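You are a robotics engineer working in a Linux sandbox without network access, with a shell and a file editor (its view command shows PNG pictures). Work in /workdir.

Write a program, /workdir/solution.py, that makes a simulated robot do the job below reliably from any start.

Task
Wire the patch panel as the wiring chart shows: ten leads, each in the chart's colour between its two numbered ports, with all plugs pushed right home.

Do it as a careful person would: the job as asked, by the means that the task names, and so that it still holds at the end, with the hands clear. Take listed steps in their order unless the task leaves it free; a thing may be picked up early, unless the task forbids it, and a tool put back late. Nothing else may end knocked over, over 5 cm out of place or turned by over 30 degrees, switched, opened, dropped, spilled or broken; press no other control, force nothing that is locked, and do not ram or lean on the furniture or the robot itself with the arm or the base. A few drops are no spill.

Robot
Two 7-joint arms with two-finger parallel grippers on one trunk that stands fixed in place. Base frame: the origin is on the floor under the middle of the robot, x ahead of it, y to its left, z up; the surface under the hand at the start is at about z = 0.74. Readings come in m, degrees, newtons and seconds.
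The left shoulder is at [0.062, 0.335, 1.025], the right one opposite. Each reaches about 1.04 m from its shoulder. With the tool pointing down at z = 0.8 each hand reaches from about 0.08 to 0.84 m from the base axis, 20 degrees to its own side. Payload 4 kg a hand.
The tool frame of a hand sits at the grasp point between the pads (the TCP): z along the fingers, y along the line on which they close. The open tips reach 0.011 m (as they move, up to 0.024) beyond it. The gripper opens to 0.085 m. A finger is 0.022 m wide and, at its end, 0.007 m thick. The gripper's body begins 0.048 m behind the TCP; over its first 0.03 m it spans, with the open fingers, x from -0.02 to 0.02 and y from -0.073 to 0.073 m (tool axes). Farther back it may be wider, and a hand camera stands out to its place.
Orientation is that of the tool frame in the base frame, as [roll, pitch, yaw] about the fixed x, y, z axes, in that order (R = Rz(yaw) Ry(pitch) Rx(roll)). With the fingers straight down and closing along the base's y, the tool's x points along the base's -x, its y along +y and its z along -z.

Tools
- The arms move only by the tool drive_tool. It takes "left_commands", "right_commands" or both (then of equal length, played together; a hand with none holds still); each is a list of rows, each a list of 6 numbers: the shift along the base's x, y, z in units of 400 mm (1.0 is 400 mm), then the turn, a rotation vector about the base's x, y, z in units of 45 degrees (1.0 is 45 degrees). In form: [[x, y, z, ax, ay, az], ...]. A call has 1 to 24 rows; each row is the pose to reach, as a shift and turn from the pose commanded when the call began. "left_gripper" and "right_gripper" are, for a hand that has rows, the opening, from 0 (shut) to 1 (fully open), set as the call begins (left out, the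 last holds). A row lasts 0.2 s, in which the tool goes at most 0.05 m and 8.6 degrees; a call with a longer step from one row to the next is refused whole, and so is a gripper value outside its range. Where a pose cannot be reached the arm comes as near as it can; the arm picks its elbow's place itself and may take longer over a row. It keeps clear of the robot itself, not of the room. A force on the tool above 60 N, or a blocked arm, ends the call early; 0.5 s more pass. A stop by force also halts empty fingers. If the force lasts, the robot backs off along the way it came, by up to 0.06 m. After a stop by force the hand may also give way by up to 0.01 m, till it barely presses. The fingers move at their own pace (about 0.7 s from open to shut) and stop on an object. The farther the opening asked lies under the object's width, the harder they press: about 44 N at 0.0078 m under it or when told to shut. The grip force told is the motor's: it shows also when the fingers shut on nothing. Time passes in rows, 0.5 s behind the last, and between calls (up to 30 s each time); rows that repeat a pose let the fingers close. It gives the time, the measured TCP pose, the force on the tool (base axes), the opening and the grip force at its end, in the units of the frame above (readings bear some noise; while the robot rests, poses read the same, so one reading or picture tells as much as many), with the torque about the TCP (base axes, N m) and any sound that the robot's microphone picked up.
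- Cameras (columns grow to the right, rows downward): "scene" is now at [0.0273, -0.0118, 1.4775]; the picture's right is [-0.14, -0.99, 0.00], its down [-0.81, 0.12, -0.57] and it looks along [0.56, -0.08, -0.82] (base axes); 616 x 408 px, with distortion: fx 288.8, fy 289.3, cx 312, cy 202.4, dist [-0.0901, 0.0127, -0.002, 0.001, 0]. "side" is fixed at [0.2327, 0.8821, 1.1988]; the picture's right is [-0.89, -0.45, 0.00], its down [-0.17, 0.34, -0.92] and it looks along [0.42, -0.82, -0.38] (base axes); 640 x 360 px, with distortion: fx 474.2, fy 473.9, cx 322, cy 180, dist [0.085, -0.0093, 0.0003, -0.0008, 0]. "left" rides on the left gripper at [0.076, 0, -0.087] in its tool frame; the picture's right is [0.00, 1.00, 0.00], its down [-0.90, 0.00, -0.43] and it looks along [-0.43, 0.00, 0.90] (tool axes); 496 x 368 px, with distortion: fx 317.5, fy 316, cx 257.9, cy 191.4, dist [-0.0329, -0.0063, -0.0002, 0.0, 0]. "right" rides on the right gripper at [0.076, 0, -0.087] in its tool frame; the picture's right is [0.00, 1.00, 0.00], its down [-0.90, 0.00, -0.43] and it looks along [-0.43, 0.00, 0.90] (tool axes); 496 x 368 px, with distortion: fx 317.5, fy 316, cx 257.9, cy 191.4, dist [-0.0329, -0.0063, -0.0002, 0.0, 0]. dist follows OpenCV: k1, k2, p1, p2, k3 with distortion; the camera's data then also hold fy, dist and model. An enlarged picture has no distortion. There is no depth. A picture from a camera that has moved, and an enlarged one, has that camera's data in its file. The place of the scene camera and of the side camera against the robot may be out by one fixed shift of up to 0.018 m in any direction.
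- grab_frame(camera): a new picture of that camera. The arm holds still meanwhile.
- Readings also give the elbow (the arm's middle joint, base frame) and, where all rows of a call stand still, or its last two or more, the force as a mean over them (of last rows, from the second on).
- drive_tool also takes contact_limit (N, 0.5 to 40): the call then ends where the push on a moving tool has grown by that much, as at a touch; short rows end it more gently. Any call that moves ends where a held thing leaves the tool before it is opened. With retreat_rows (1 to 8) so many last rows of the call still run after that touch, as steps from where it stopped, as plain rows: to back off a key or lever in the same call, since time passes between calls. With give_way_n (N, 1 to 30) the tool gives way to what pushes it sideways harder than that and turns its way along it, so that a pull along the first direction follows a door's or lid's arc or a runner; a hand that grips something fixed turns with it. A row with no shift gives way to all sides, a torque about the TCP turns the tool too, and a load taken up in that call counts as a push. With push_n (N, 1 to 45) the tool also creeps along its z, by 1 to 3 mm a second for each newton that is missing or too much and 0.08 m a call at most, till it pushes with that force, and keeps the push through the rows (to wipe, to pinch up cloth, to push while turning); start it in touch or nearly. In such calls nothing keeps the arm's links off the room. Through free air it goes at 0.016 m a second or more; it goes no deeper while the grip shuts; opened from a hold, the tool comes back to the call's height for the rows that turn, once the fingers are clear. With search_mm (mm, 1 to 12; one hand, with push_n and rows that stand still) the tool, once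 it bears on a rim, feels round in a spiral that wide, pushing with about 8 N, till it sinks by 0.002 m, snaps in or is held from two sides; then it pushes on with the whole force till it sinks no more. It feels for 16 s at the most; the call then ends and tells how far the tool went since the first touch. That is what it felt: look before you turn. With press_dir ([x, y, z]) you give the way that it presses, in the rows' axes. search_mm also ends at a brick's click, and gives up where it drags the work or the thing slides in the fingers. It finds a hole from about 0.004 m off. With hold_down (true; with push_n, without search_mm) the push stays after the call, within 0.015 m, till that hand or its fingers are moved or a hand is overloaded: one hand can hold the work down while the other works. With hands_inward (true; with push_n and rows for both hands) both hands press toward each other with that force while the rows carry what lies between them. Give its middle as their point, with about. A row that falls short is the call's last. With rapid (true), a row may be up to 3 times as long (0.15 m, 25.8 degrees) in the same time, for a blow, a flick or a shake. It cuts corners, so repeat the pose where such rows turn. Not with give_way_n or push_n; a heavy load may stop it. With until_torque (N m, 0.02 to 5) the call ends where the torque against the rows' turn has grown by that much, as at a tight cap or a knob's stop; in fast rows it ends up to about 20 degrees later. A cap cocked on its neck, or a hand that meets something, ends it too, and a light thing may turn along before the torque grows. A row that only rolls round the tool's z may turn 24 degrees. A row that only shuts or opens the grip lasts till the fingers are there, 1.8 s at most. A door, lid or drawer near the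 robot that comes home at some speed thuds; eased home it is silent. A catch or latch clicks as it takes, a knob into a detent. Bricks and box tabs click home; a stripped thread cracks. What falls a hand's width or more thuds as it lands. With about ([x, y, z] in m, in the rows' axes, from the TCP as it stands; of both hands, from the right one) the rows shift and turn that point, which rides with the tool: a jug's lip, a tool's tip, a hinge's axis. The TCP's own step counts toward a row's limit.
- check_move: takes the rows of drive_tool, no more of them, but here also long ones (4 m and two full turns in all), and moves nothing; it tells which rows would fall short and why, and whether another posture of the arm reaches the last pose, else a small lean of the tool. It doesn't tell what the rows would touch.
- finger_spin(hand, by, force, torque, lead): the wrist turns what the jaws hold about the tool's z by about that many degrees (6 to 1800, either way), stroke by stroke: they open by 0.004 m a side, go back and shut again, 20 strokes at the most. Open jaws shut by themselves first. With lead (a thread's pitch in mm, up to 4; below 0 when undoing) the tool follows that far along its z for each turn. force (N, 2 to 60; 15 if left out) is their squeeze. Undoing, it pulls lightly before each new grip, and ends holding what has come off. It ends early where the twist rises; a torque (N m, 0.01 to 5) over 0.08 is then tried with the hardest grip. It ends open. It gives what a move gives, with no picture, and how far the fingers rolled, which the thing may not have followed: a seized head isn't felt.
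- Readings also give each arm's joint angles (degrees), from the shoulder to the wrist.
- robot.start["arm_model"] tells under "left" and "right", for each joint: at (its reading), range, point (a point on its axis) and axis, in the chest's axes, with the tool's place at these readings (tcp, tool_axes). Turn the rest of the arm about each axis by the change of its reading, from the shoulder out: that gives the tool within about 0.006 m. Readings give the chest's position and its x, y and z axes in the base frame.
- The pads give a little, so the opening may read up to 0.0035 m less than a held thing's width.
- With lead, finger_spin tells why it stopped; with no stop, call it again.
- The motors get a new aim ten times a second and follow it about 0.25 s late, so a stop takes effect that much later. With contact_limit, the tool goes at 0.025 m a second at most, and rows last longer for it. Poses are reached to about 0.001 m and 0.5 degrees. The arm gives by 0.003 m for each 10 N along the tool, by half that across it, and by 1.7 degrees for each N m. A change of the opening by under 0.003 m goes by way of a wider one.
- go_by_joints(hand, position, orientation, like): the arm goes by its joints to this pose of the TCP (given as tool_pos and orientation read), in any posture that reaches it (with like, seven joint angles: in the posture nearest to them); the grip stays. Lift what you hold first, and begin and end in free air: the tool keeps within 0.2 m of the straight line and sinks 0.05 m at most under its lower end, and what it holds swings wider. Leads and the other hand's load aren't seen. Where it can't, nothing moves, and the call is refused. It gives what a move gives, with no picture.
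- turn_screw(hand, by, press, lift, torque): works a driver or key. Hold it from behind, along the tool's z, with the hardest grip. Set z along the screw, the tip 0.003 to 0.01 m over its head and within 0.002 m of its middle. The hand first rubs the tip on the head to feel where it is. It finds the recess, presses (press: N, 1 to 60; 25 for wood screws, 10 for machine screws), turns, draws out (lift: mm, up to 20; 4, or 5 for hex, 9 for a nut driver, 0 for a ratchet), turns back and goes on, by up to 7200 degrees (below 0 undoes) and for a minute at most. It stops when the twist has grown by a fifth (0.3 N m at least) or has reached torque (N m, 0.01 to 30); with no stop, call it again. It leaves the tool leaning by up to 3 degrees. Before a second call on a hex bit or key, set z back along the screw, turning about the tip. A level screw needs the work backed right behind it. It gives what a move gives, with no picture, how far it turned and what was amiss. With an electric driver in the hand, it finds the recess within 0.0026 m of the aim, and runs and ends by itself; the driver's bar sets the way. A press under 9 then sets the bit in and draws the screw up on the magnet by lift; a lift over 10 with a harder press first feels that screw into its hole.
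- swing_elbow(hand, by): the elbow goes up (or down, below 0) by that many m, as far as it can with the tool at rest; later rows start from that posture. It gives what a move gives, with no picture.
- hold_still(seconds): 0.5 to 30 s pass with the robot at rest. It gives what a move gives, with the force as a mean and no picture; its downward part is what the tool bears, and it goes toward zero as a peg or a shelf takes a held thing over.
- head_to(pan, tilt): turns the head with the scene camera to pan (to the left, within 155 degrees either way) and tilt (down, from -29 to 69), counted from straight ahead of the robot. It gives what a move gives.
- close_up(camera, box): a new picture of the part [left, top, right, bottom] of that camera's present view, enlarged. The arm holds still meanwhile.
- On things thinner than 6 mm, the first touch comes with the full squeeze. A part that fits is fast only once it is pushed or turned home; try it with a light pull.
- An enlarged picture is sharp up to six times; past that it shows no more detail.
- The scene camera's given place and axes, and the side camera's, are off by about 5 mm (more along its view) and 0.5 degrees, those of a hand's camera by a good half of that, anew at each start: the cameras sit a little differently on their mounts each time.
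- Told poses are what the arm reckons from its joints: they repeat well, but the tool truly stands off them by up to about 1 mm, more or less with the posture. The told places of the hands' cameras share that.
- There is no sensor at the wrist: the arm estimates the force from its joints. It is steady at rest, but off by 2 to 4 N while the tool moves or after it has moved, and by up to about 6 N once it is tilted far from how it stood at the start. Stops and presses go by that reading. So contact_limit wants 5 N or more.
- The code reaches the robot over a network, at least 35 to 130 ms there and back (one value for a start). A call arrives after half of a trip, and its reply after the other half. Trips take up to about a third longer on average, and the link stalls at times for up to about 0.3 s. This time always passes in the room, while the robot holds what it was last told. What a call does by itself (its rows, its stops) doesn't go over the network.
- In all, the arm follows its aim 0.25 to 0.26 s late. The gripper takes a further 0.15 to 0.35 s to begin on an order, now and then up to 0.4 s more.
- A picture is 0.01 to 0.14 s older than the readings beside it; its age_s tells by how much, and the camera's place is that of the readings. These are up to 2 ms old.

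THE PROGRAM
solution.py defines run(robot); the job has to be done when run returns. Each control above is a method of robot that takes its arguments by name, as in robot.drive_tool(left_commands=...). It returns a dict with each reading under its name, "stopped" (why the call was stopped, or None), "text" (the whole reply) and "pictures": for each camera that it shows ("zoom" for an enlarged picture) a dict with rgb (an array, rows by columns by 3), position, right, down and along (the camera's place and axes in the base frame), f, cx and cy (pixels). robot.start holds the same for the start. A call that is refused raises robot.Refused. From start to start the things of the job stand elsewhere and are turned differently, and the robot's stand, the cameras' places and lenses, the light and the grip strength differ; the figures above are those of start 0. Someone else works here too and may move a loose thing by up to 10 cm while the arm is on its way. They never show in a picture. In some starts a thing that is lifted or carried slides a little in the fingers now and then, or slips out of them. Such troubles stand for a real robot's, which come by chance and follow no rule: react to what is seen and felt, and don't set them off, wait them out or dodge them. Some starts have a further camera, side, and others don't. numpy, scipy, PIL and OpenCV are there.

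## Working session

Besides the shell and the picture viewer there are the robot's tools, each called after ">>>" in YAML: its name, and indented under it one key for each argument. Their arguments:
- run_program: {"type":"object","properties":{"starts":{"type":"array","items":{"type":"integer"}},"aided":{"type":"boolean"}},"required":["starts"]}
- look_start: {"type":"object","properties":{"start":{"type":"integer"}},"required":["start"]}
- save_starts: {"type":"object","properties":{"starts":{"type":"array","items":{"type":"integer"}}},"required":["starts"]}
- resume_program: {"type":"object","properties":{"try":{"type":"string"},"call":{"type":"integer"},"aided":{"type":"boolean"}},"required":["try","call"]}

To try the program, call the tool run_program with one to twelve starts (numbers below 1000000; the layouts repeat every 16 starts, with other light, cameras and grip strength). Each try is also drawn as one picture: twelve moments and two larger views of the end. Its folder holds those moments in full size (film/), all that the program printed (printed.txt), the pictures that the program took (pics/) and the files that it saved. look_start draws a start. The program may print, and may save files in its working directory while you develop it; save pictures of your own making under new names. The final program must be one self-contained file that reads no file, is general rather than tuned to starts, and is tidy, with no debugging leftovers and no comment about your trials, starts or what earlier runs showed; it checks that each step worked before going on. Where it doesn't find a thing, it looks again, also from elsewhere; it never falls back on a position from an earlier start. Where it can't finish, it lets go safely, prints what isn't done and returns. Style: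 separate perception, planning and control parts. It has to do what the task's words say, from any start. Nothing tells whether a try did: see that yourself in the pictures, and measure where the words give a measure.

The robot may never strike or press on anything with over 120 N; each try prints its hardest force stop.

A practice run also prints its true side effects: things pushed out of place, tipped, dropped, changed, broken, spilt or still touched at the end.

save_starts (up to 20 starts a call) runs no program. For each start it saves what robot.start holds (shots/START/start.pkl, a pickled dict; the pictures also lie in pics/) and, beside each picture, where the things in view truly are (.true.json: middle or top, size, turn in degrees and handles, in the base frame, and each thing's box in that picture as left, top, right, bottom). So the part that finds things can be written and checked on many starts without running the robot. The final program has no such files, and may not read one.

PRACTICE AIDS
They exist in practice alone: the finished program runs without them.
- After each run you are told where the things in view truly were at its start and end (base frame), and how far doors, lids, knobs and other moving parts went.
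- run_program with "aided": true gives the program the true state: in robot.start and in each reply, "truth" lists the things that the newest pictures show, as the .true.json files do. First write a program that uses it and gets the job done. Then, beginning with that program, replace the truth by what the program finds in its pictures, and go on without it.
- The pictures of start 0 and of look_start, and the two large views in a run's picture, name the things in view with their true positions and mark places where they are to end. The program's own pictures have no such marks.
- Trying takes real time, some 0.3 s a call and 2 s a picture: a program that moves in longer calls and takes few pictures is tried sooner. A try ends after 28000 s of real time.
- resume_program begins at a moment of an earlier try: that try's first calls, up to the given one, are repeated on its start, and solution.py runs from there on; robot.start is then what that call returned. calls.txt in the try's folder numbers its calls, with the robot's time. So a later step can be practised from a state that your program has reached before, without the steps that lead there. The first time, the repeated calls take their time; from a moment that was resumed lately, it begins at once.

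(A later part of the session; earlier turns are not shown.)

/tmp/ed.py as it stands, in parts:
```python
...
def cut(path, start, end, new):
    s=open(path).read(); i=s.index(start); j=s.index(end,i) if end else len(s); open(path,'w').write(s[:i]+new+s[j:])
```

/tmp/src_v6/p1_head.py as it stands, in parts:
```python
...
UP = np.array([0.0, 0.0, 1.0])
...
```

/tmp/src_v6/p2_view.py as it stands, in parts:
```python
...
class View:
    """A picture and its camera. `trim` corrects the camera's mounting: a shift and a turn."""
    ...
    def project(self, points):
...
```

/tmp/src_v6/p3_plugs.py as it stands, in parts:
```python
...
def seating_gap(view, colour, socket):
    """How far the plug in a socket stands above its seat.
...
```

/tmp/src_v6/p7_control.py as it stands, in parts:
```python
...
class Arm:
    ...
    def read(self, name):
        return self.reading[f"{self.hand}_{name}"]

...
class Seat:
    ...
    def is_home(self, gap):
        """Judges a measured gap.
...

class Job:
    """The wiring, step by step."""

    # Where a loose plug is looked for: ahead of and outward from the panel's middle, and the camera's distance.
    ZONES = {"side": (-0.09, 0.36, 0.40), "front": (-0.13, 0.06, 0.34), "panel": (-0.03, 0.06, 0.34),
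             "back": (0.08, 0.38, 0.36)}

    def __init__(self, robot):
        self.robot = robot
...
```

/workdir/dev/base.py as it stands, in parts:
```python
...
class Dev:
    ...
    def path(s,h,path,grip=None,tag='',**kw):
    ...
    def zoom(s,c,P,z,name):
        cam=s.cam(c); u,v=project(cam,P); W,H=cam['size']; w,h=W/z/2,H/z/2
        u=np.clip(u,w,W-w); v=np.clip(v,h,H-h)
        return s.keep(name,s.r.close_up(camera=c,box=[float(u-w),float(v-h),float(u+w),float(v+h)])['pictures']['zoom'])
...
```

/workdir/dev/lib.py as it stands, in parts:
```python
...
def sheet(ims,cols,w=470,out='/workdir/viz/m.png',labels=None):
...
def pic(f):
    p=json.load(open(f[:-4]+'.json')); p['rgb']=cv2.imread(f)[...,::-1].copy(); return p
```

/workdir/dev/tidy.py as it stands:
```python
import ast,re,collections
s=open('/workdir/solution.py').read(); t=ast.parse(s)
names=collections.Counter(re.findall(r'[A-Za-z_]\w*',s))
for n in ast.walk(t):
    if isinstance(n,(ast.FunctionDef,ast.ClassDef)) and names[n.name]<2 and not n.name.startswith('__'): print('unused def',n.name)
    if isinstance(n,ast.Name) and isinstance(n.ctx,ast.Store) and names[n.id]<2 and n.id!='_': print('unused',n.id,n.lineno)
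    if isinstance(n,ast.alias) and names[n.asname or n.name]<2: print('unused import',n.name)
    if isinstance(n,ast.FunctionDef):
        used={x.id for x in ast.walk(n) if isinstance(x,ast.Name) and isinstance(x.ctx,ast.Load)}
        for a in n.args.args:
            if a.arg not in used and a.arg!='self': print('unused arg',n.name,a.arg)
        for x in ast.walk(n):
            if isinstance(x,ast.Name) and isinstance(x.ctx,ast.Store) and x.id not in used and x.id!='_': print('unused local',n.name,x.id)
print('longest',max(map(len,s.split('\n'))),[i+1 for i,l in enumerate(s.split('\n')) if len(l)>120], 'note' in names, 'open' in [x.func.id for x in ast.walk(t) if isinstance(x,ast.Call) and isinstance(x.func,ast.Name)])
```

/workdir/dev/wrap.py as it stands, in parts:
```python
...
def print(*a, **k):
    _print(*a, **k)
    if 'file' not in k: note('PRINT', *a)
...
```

View /workdir/viz/e1.png

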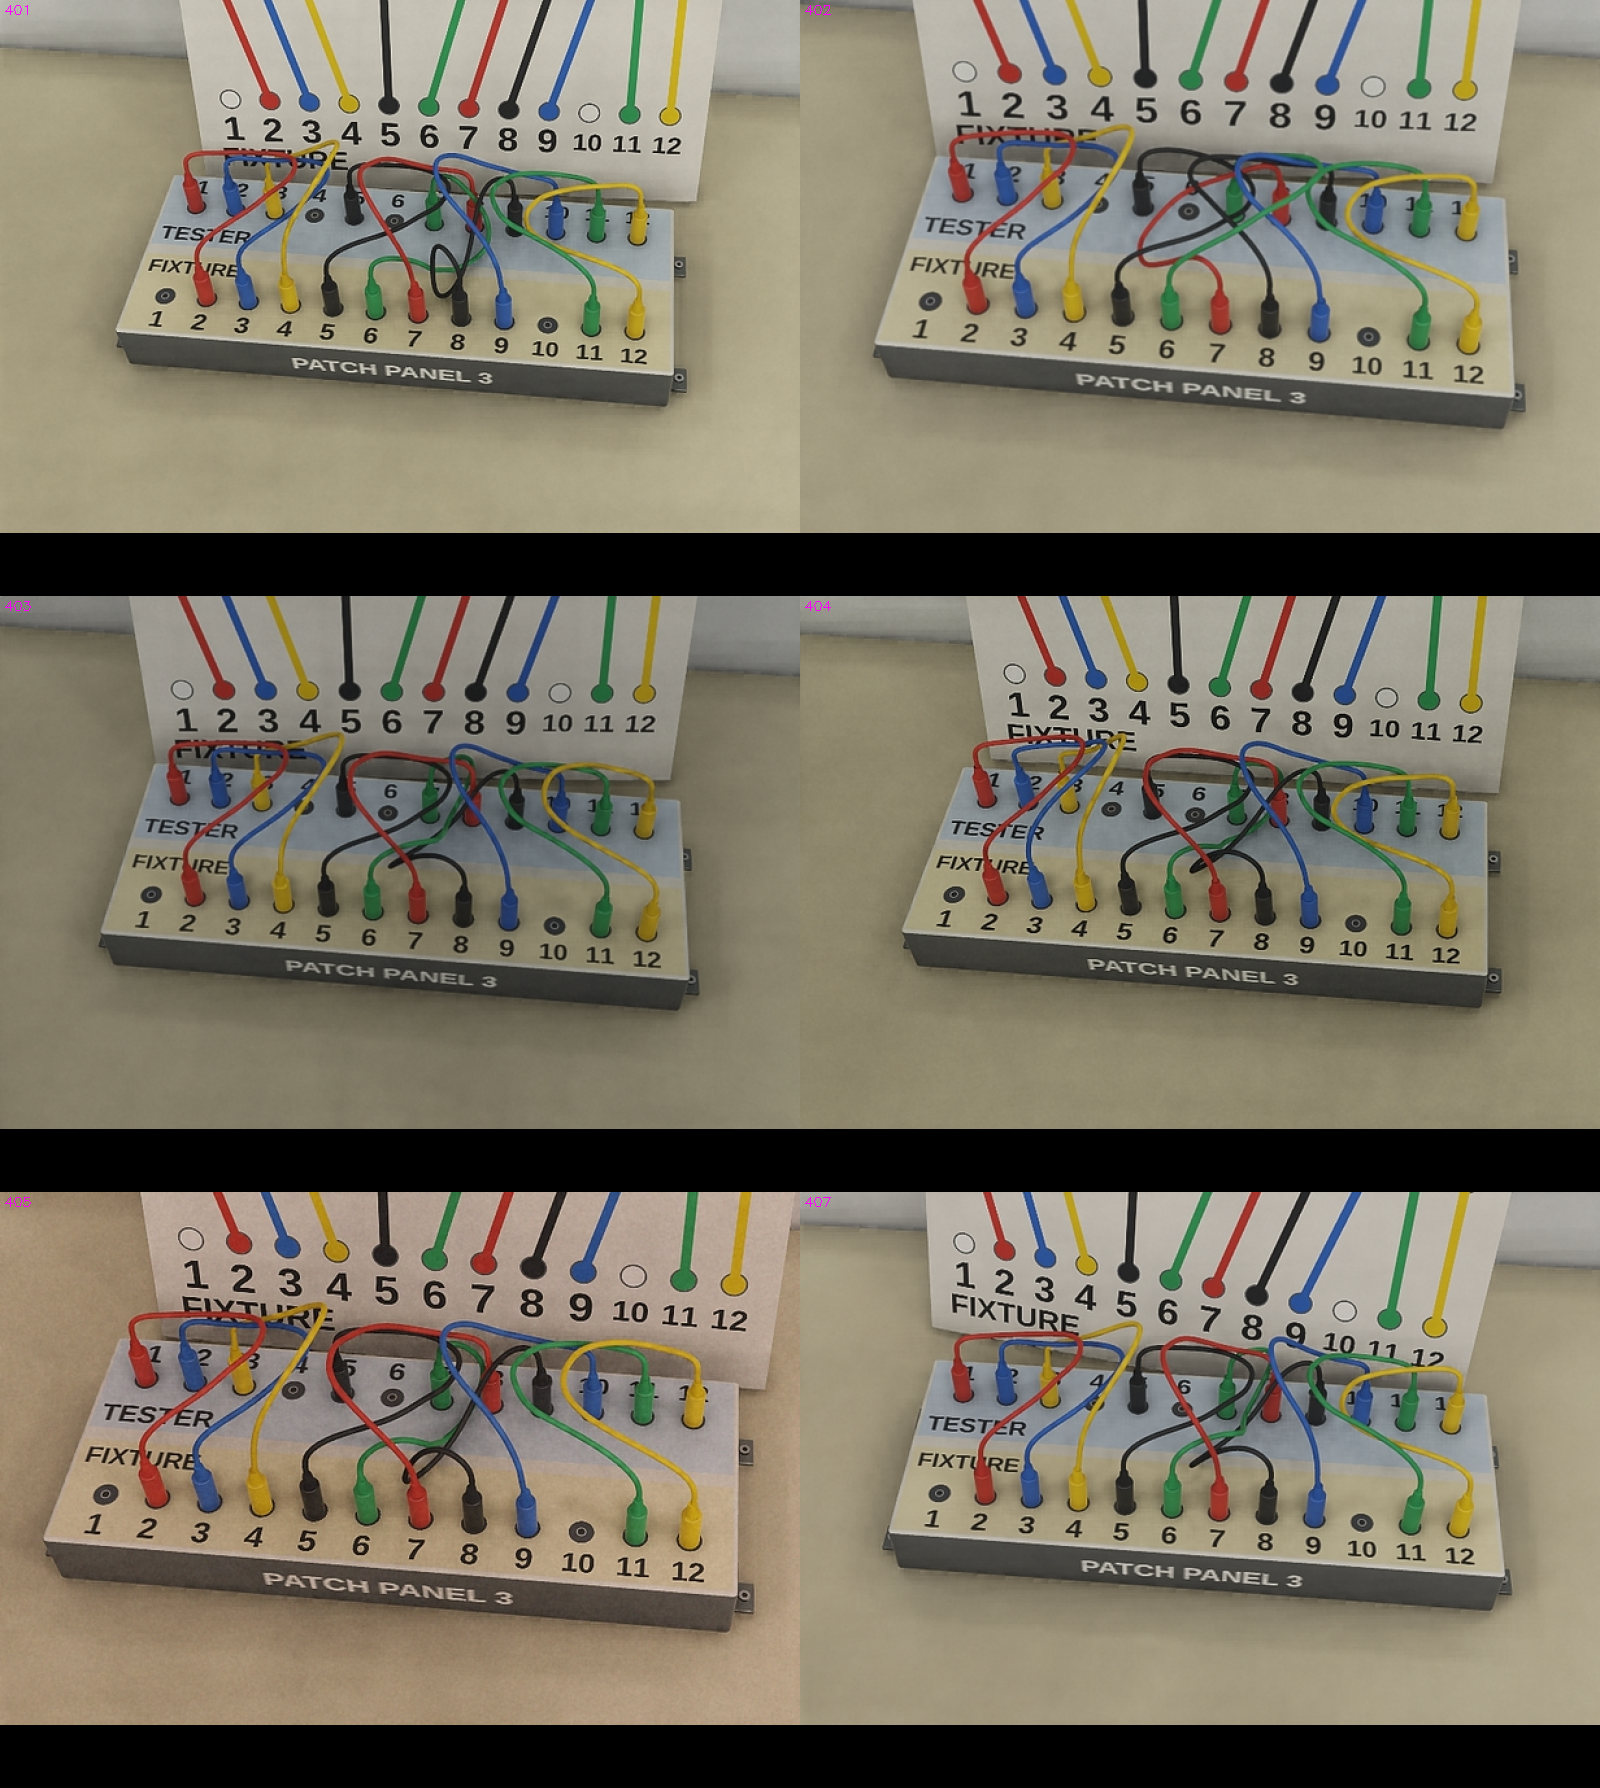

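View /workdir/viz/e2.png

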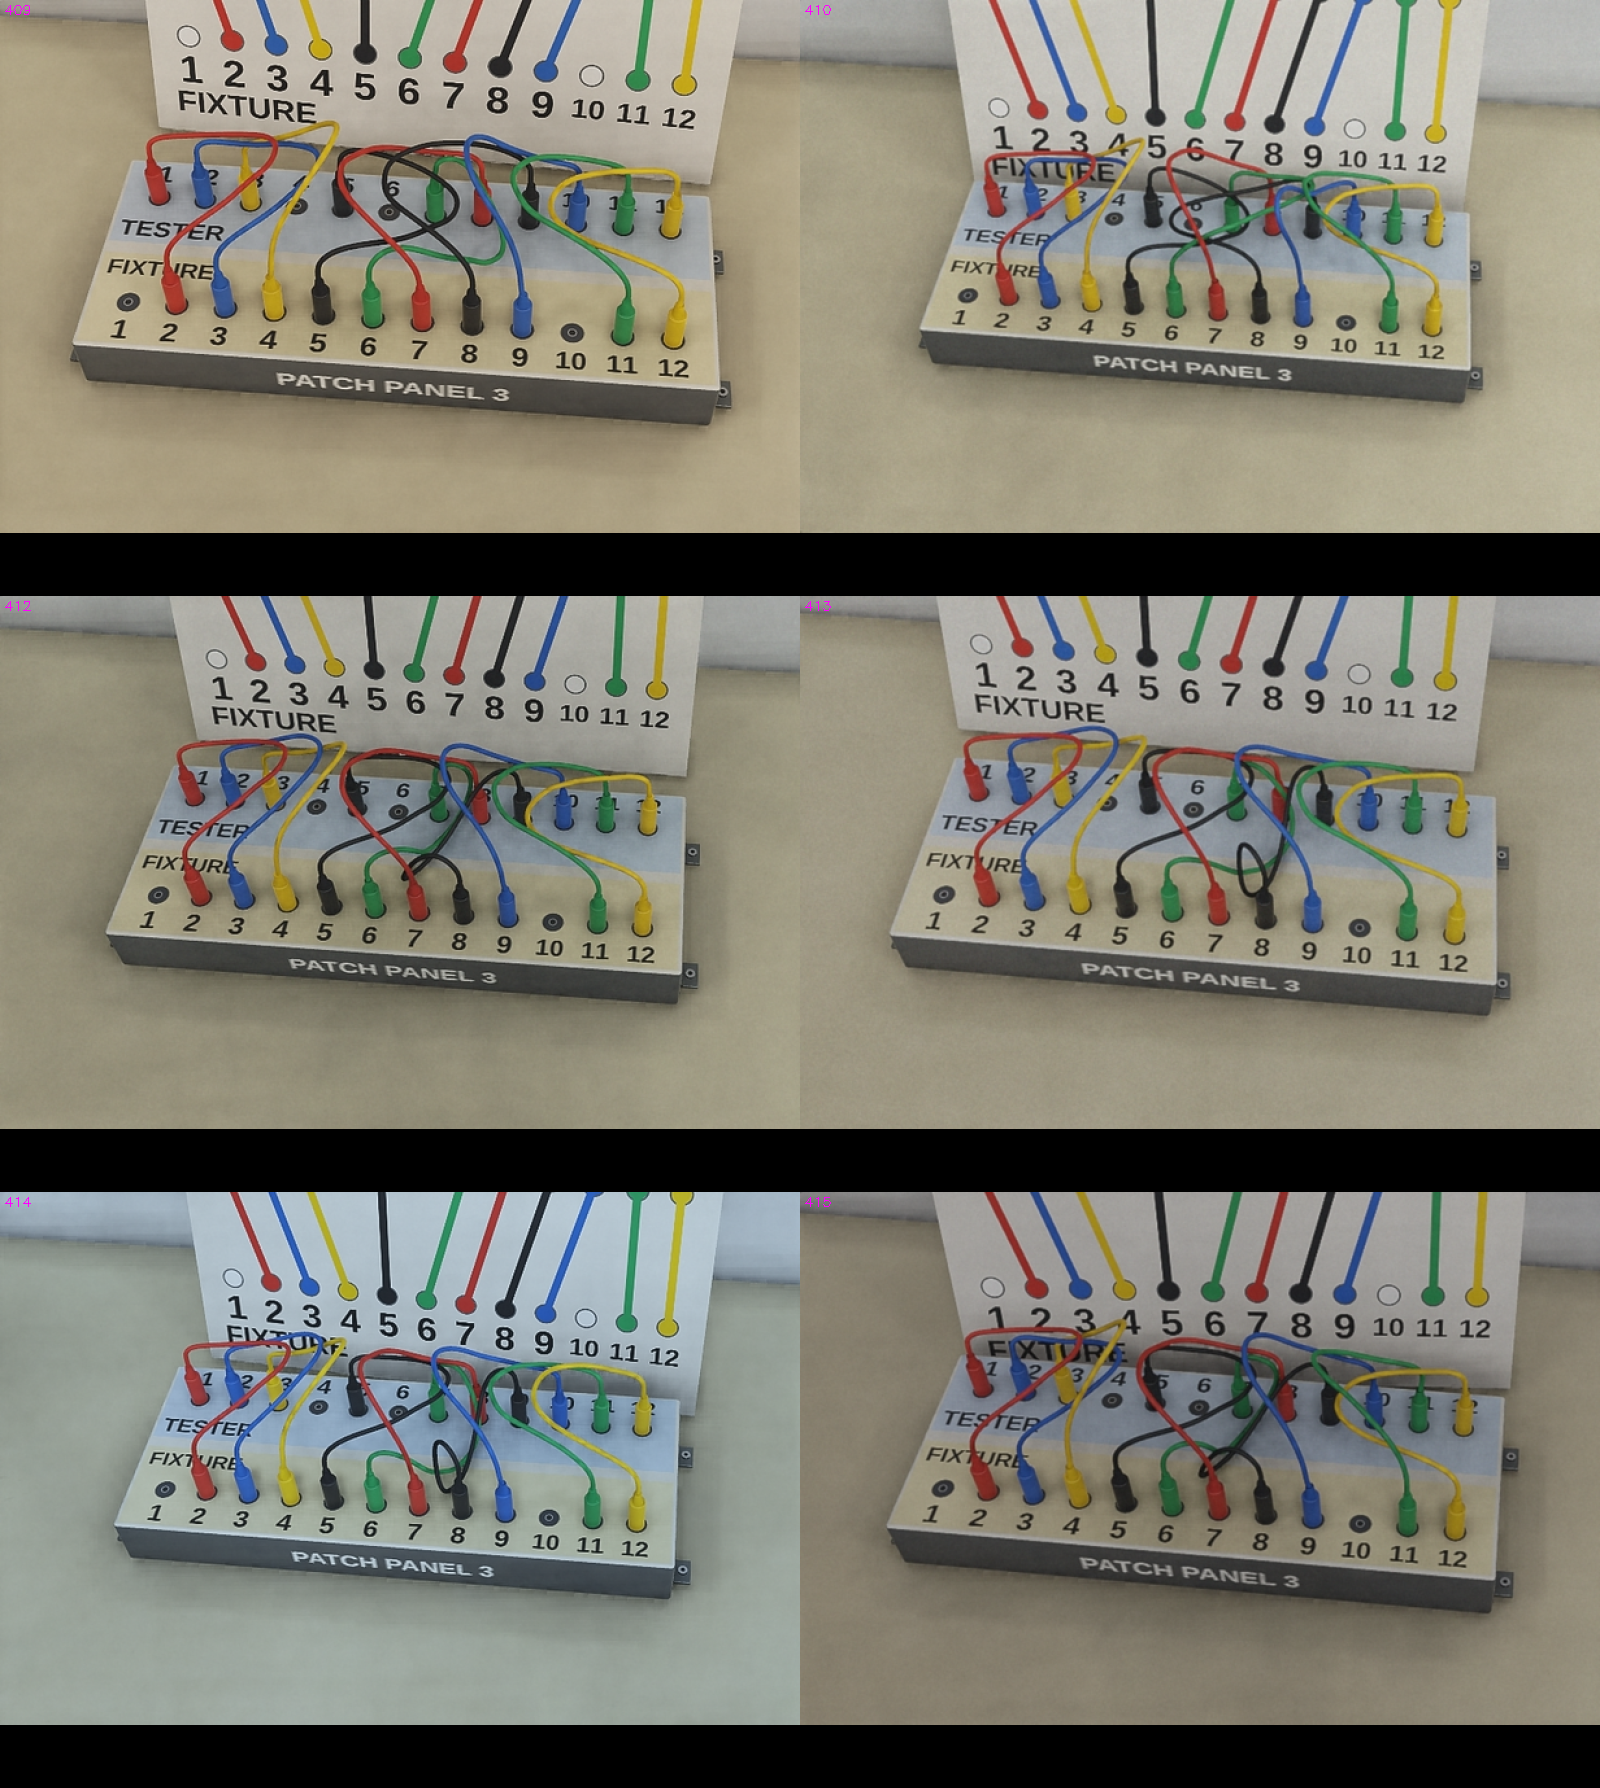

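```bash
cd /workdir; cat > /tmp/a.py <<'E'
exec(open('/workdir/dev/lib.py').read())
R='runs/026_start414'
s=np.array([0.533,0.164,0.785])
for f in sorted(glob.glob(R+'/pics/*.png')):
    p=pic(f); v=View(p); d=np.linalg.norm(v.origin-s); px=v.project(s+UP*0.01)
    if d<0.22 and (px>10).all() and (px<v.size-10).all() and 'zoom' in f:
        print(os.path.basename(f), round(d,3), px.round(), round(p['f']), seating_gap(v,'red',s))
E
python3 /tmp/a.py; awk '$2>215 && $2<275' runs/026_start414/calls.txt | tr '\n' ';'
```

```text
097_zoom.png 0.217 [288.  75.] 946 inf
157_zoom.png 0.198 [242. 200.] 947 0.0006013388408681042
221_zoom.png 0.219 [217.  86.] 947 None
228_zoom.png 0.217 [218.  88.] 947 None
118 215.8 s drive_tool;119 217.2 s drive_tool;120 218.5 s drive_tool;121 222.6 s drive_tool;122 223.9 s drive_tool;123 224.0 s close_up;124 225.9 s drive_tool;125 227.2 s drive_tool;126 228.6 s drive_tool;127 230.3 s drive_tool;128 231.5 s drive_tool;129 232.5 s drive_tool;130 232.5 s close_up;131 234.2 s drive_tool;132 234.2 s close_up;133 235.4 s drive_tool;134 236.4 s drive_tool;135 244.0 s go_by_joints;136 245.4 s drive_tool;137 245.4 s grab_frame;138 248.3 s drive_tool;139 248.4 s close_up;140 249.6 s drive_tool;141 249.7 s close_up;142 253.2 s drive_tool;143 254.4 s drive_tool;144 255.7 s drive_tool;145 257.1 s drive_tool;146 260.0 s drive_tool;147 264.4 s go_by_joints;148 267.9 s drive_tool;149 270.5 s drive_tool;150 271.6 s drive_tool;151 271.7 s close_up;152 274.2 s drive_tool;
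```

```bash
cd /workdir; awk '$1>=146 && $1<=185' runs/026_start414/calls.txt | tr '\n' ';'; cat > /tmp/a.py <<'E'
exec(open('/workdir/dev/lib.py').read())
ims=[];lab=[]
for R,s in (('runs/026_start414',(0.533,0.164)),('runs/026_start415',(0.533,0.164)),('runs/026_start412',(0.483,0.164)),('runs/026_start401',(0.533,0.114))):
  s=np.array([*s,0.785])
  for f in sorted(glob.glob(R+'/pics/*zoom.png')):
    p=pic(f); v=View(p); d=np.linalg.norm(v.origin-s); px=v.project(s+UP*0.012)
    if d<0.22 and np.linalg.norm(px-v.size/2)<40 and 900<p['f']<1000:
        g=seating_gap(v,'red',s); x,y=px.astype(int)
        ims.append(cv2.resize(v.rgb[y-80:y+80,x-107:x+107,::-1],None,fx=3,fy=3,interpolation=cv2.INTER_CUBIC)); lab.append(f'{R[-3:]} {os.path.basename(f)} gap {g*1000:.2f}'); print(lab[-1])
sheet(ims,2,w=640,labels=lab)
E
python3 /tmp/a.py
```

```text
146 260.0 s drive_tool;147 264.4 s go_by_joints;148 267.9 s drive_tool;149 270.5 s drive_tool;150 271.6 s drive_tool;151 271.7 s close_up;152 274.2 s drive_tool;153 275.5 s drive_tool;154 276.9 s drive_tool;155 278.5 s drive_tool;156 279.6 s drive_tool;157 280.6 s drive_tool;158 280.6 s close_up;159 282.4 s drive_tool;160 283.6 s drive_tool;161 284.9 s drive_tool;162 286.5 s drive_tool;163 287.6 s drive_tool;164 288.6 s drive_tool;165 288.7 s close_up;166 289.9 s drive_tool;167 290.8 s drive_tool;168 296.9 s go_by_joints;169 298.4 s drive_tool;170 298.4 s grab_frame;171 299.9 s drive_tool;172 299.9 s close_up;173 301.4 s drive_tool;174 301.4 s close_up;175 303.9 s drive_tool;176 305.1 s drive_tool;177 306.4 s drive_tool;178 307.6 s drive_tool;179 310.9 s drive_tool;180 312.2 s drive_tool;181 312.3 s close_up;182 314.2 s drive_tool;183 315.5 s drive_tool;184 316.9 s drive_tool;185 318.9 s drive_tool;414 157_zoom.png gap 0.60Traceback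 (most recent call last):
  File "/tmp/a.py", line 9, in <module>
    ims.append(cv2.resize(v.rgb[y-80:y+80,x-107:x+107,::-1],None,fx=3,fy=3,interpolation=cv2.INTER_CUBIC)); lab.append(f'{R[-3:]} {os.path.basename(f)} gap {g*1000:.2f}'); print(lab[-1])
                                                                                                                                                             ~^~~~~
TypeError: unsupported operand type(s) for *: 'NoneType' and 'int'
```

View /workdir/viz/m.png

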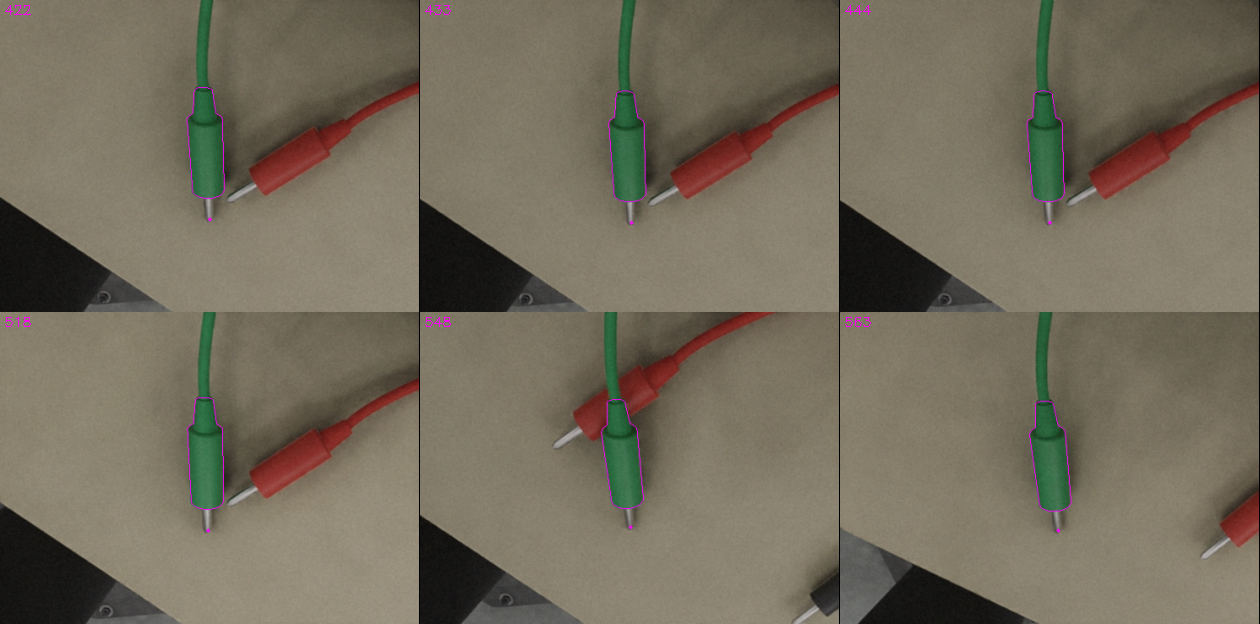

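```bash
cd /workdir; sed -i 's/g=seating_gap(v,.red.,s);/g=seating_gap(v,"red",s); g=np.nan if g is None else g;/; s/sheet(ims,2,w=640/sheet(ims,3,w=500/' /tmp/a.py; python3 /tmp/a.py; ls runs/026_start414/pics | grep png | sed -n '150,175p' | tr '\n' ' '
```

```text
414 157_zoom.png gap 0.60
415 158_zoom.png gap nan
412 157_zoom.png gap 0.08
401 156_zoom.png gap 0.00
401 164_zoom.png gap 0.00
401 172_zoom.png gap 0.00
```

View /workdir/viz/m.png

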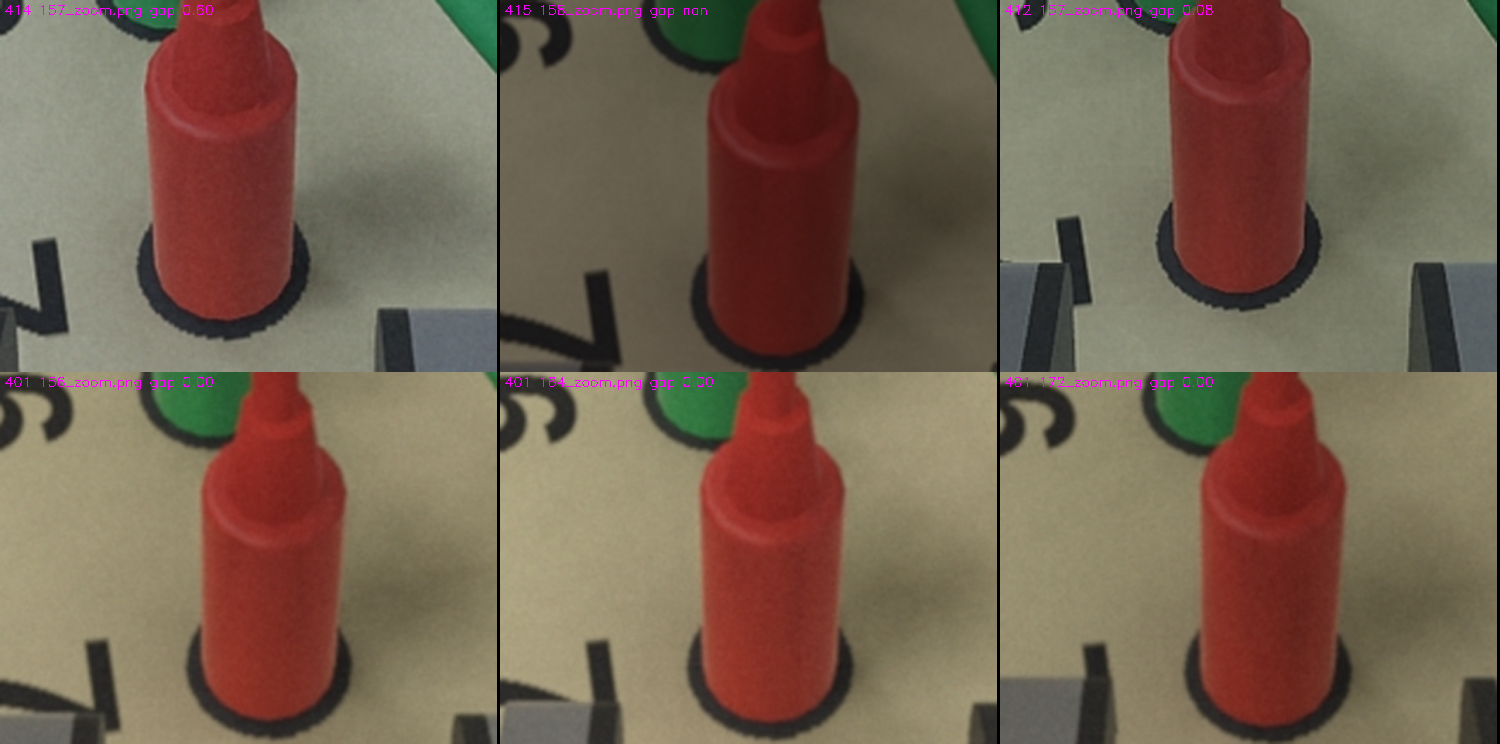

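```bash
cd /workdir; cat > /tmp/a.py <<'E'
import re,glob,numpy as np
from collections import Counter,defaultdict
H=defaultdict(Counter)
for f in glob.glob('runs/02[0345]_start*/log.txt')+glob.glob('runs/019*/log.txt'):
    row=None; first=False
    for l in open(f):
        m=re.search(r'entered (\d)',l)
        if m: row=m.group(1); first=True
        m=re.search(r'seating_gap (\w+) (\S+)',l)
        if m:
            c,g=m.groups(); H[('black' if c=='black' else 'col', 'row'+row+(' first' if first else ' later'))][g]+=1; first=False
for k in sorted(H): print(k, sum(H[k].values()), sorted(H[k].items()))
E
python3 /tmp/a.py; grep -n "def is_home" -A8 solution.py
```

```text
('black', 'row0 first') 78 [('-0.0', 2), ('-0.1', 2), ('0.0', 17), ('0.1', 8), ('0.2', 8), ('0.3', 5), ('0.4', 6), ('0.5', 2), ('0.6', 2), ('0.7', 3), ('0.8', 2), ('0.9', 2), ('1.0', 3), ('1.1', 5), ('1.2', 2), ('1.4', 5), ('1.5', 2), ('1.6', 1), ('2.9', 1)]
('black', 'row0 later') 158 [('-0.0', 7), ('-0.1', 4), ('-0.3', 1), ('-0.6', 1), ('0.0', 33), ('0.1', 30), ('0.2', 20), ('0.3', 17), ('0.4', 10), ('0.5', 6), ('0.6', 8), ('0.7', 3), ('0.9', 3), ('1.0', 2), ('1.1', 4), ('1.2', 2), ('1.3', 4), ('1.7', 1), ('2.5', 1), ('2.8', 1)]
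('black', 'row1 first') 91 [('-0.0', 2), ('-0.1', 1), ('-0.2', 2), ('-0.3', 2), ('-0.6', 1), ('0.0', 21), ('0.1', 7), ('0.2', 10), ('0.3', 11), ('0.4', 8), ('0.5', 2), ('0.6', 3), ('0.7', 6), ('0.8', 4), ('0.9', 3), ('1.0', 3), ('1.1', 2), ('1.3', 1), ('1.4', 1), ('1.5', 1)]
('black', 'row1 later') 103 [('-0.0', 1), ('-0.1', 3), ('-0.2', 1), ('-0.3', 1), ('-0.5', 1), ('-0.6', 1), ('0.0', 29), ('0.1', 17), ('0.2', 13), ('0.3', 8), ('0.4', 8), ('0.5', 8), ('0.6', 3), ('0.7', 4), ('0.8', 2), ('0.9', 2), ('1.1', 1)]
('col', 'row0 first') 315 [('-0.0', 6), ('-0.1', 6), ('-0.2', 5), ('-0.3', 3), ('-0.4', 1), ('-0.5', 2), ('0.0', 61), ('0.1', 34), ('0.2', 36), ('0.3', 34), ('0.4', 39), ('0.5', 24), ('0.6', 32), ('0.7', 8), ('0.8', 11), ('0.9', 3), ('1.0', 1), ('2.7', 1), ('2.8', 2), ('4.3', 1), ('4.5', 1), ('5.0', 1), ('None', 3)]
('col', 'row0 later') 355 [('-0.0', 7), ('-0.1', 8), ('-0.2', 12), ('-0.3', 7), ('-0.4', 6), ('-0.5', 1), ('0.0', 82), ('0.1', 47), ('0.2', 56), ('0.3', 48), ('0.4', 31), ('0.5', 20), ('0.6', 9), ('12.8', 1), ('2.4', 2), ('2.6', 4), ('2.7', 1), ('2.8', 3), ('2.9', 1), ('4.4', 1), ('None', 8)]
('col', 'row1 first') 398 [('-0.0', 12), ('-0.1', 11), ('-0.2', 12), ('-0.3', 3), ('-0.4', 4), ('-0.7', 1), ('0.0', 76), ('0.1', 66), ('0.2', 64), ('0.3', 46), ('0.4', 31), ('0.5', 28), ('0.6', 14), ('0.7', 11), ('0.8', 8), ('0.9', 3), ('2.4', 1), ('None', 7)]
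('col', 'row1 later') 101 [('-0.0', 7), ('-0.1', 1), ('0.0', 18), ('0.1', 18), ('0.2', 12), ('0.3', 12), ('0.4', 13), ('0.5', 4), ('0.6', 2), ('1.8', 2), ('1.9', 1), ('2.0', 1), ('2.3', 1), ('2.4', 1), ('2.5', 1), ('None', 7)]
1155:    def is_home(self, gap):
1156-        """Judges a measured gap.
1157-
1158-        Further pushes must make up for a snap that was not heard, and for a black plug's less exact measure."""
1159-        if self.snapped and self.pushes > 1:
1160-            return gap < (0.002 if self.colour == "black" else 0.0012)
1161-        return self.colour != "black" and gap < 0.0007 and (self.snapped or self.pushes > 2)
1162-
1163-
```

```bash
cd /workdir; cat > /tmp/e.py <<'E'
exec(open('/workdir/dev/ed.py').read())
cut('src/p7_control.py','    def is_home(self, gap):','class Job:','''    def is_home(self, gap):
        """Judges a measured gap.

        Further pushes must make up for a snap that was not heard, for a doubtful gap,
        and for a black plug's less exact measure."""
        black = self.colour == "black"
        if not self.snapped:
            return self.pushes > 2 and not black and gap < 0.0007
        if self.pushes > 1:
            return gap < (0.002 if black else 0.0012)
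        return not black and gap < 0.0004


''')
E
python3 /tmp/e.py; dev/build.sh final; python3 dev/tidy.py; diff /tmp/sol_v6.py solution.py; cp solution.py /tmp/sol_v7.py; md5sum solution.py
```

```text
1671 solution.py
longest 120 [] False False
1158,1161c1158,1165
<         Further pushes must make up for a snap that was not heard, and for a black plug's less exact measure."""
<         if self.snapped and self.pushes > 1:
<             return gap < (0.002 if self.colour == "black" else 0.0012)
<         return self.colour != "black" and gap < 0.0007 and (self.snapped or self.pushes > 2)
---
>         Further pushes must make up for a snap that was not heard, for a doubtful gap,
>         and for a black plug's less exact measure."""
>         black = self.colour == "black"
>         if not self.snapped:
>             return self.pushes > 2 and not black and gap < 0.0007
>         if self.pushes > 1:
>             return gap < (0.002 if black else 0.0012)
>         return not black and gap < 0.0004
dba7afdee279727c6ad8ba38a10c2210  solution.py
```

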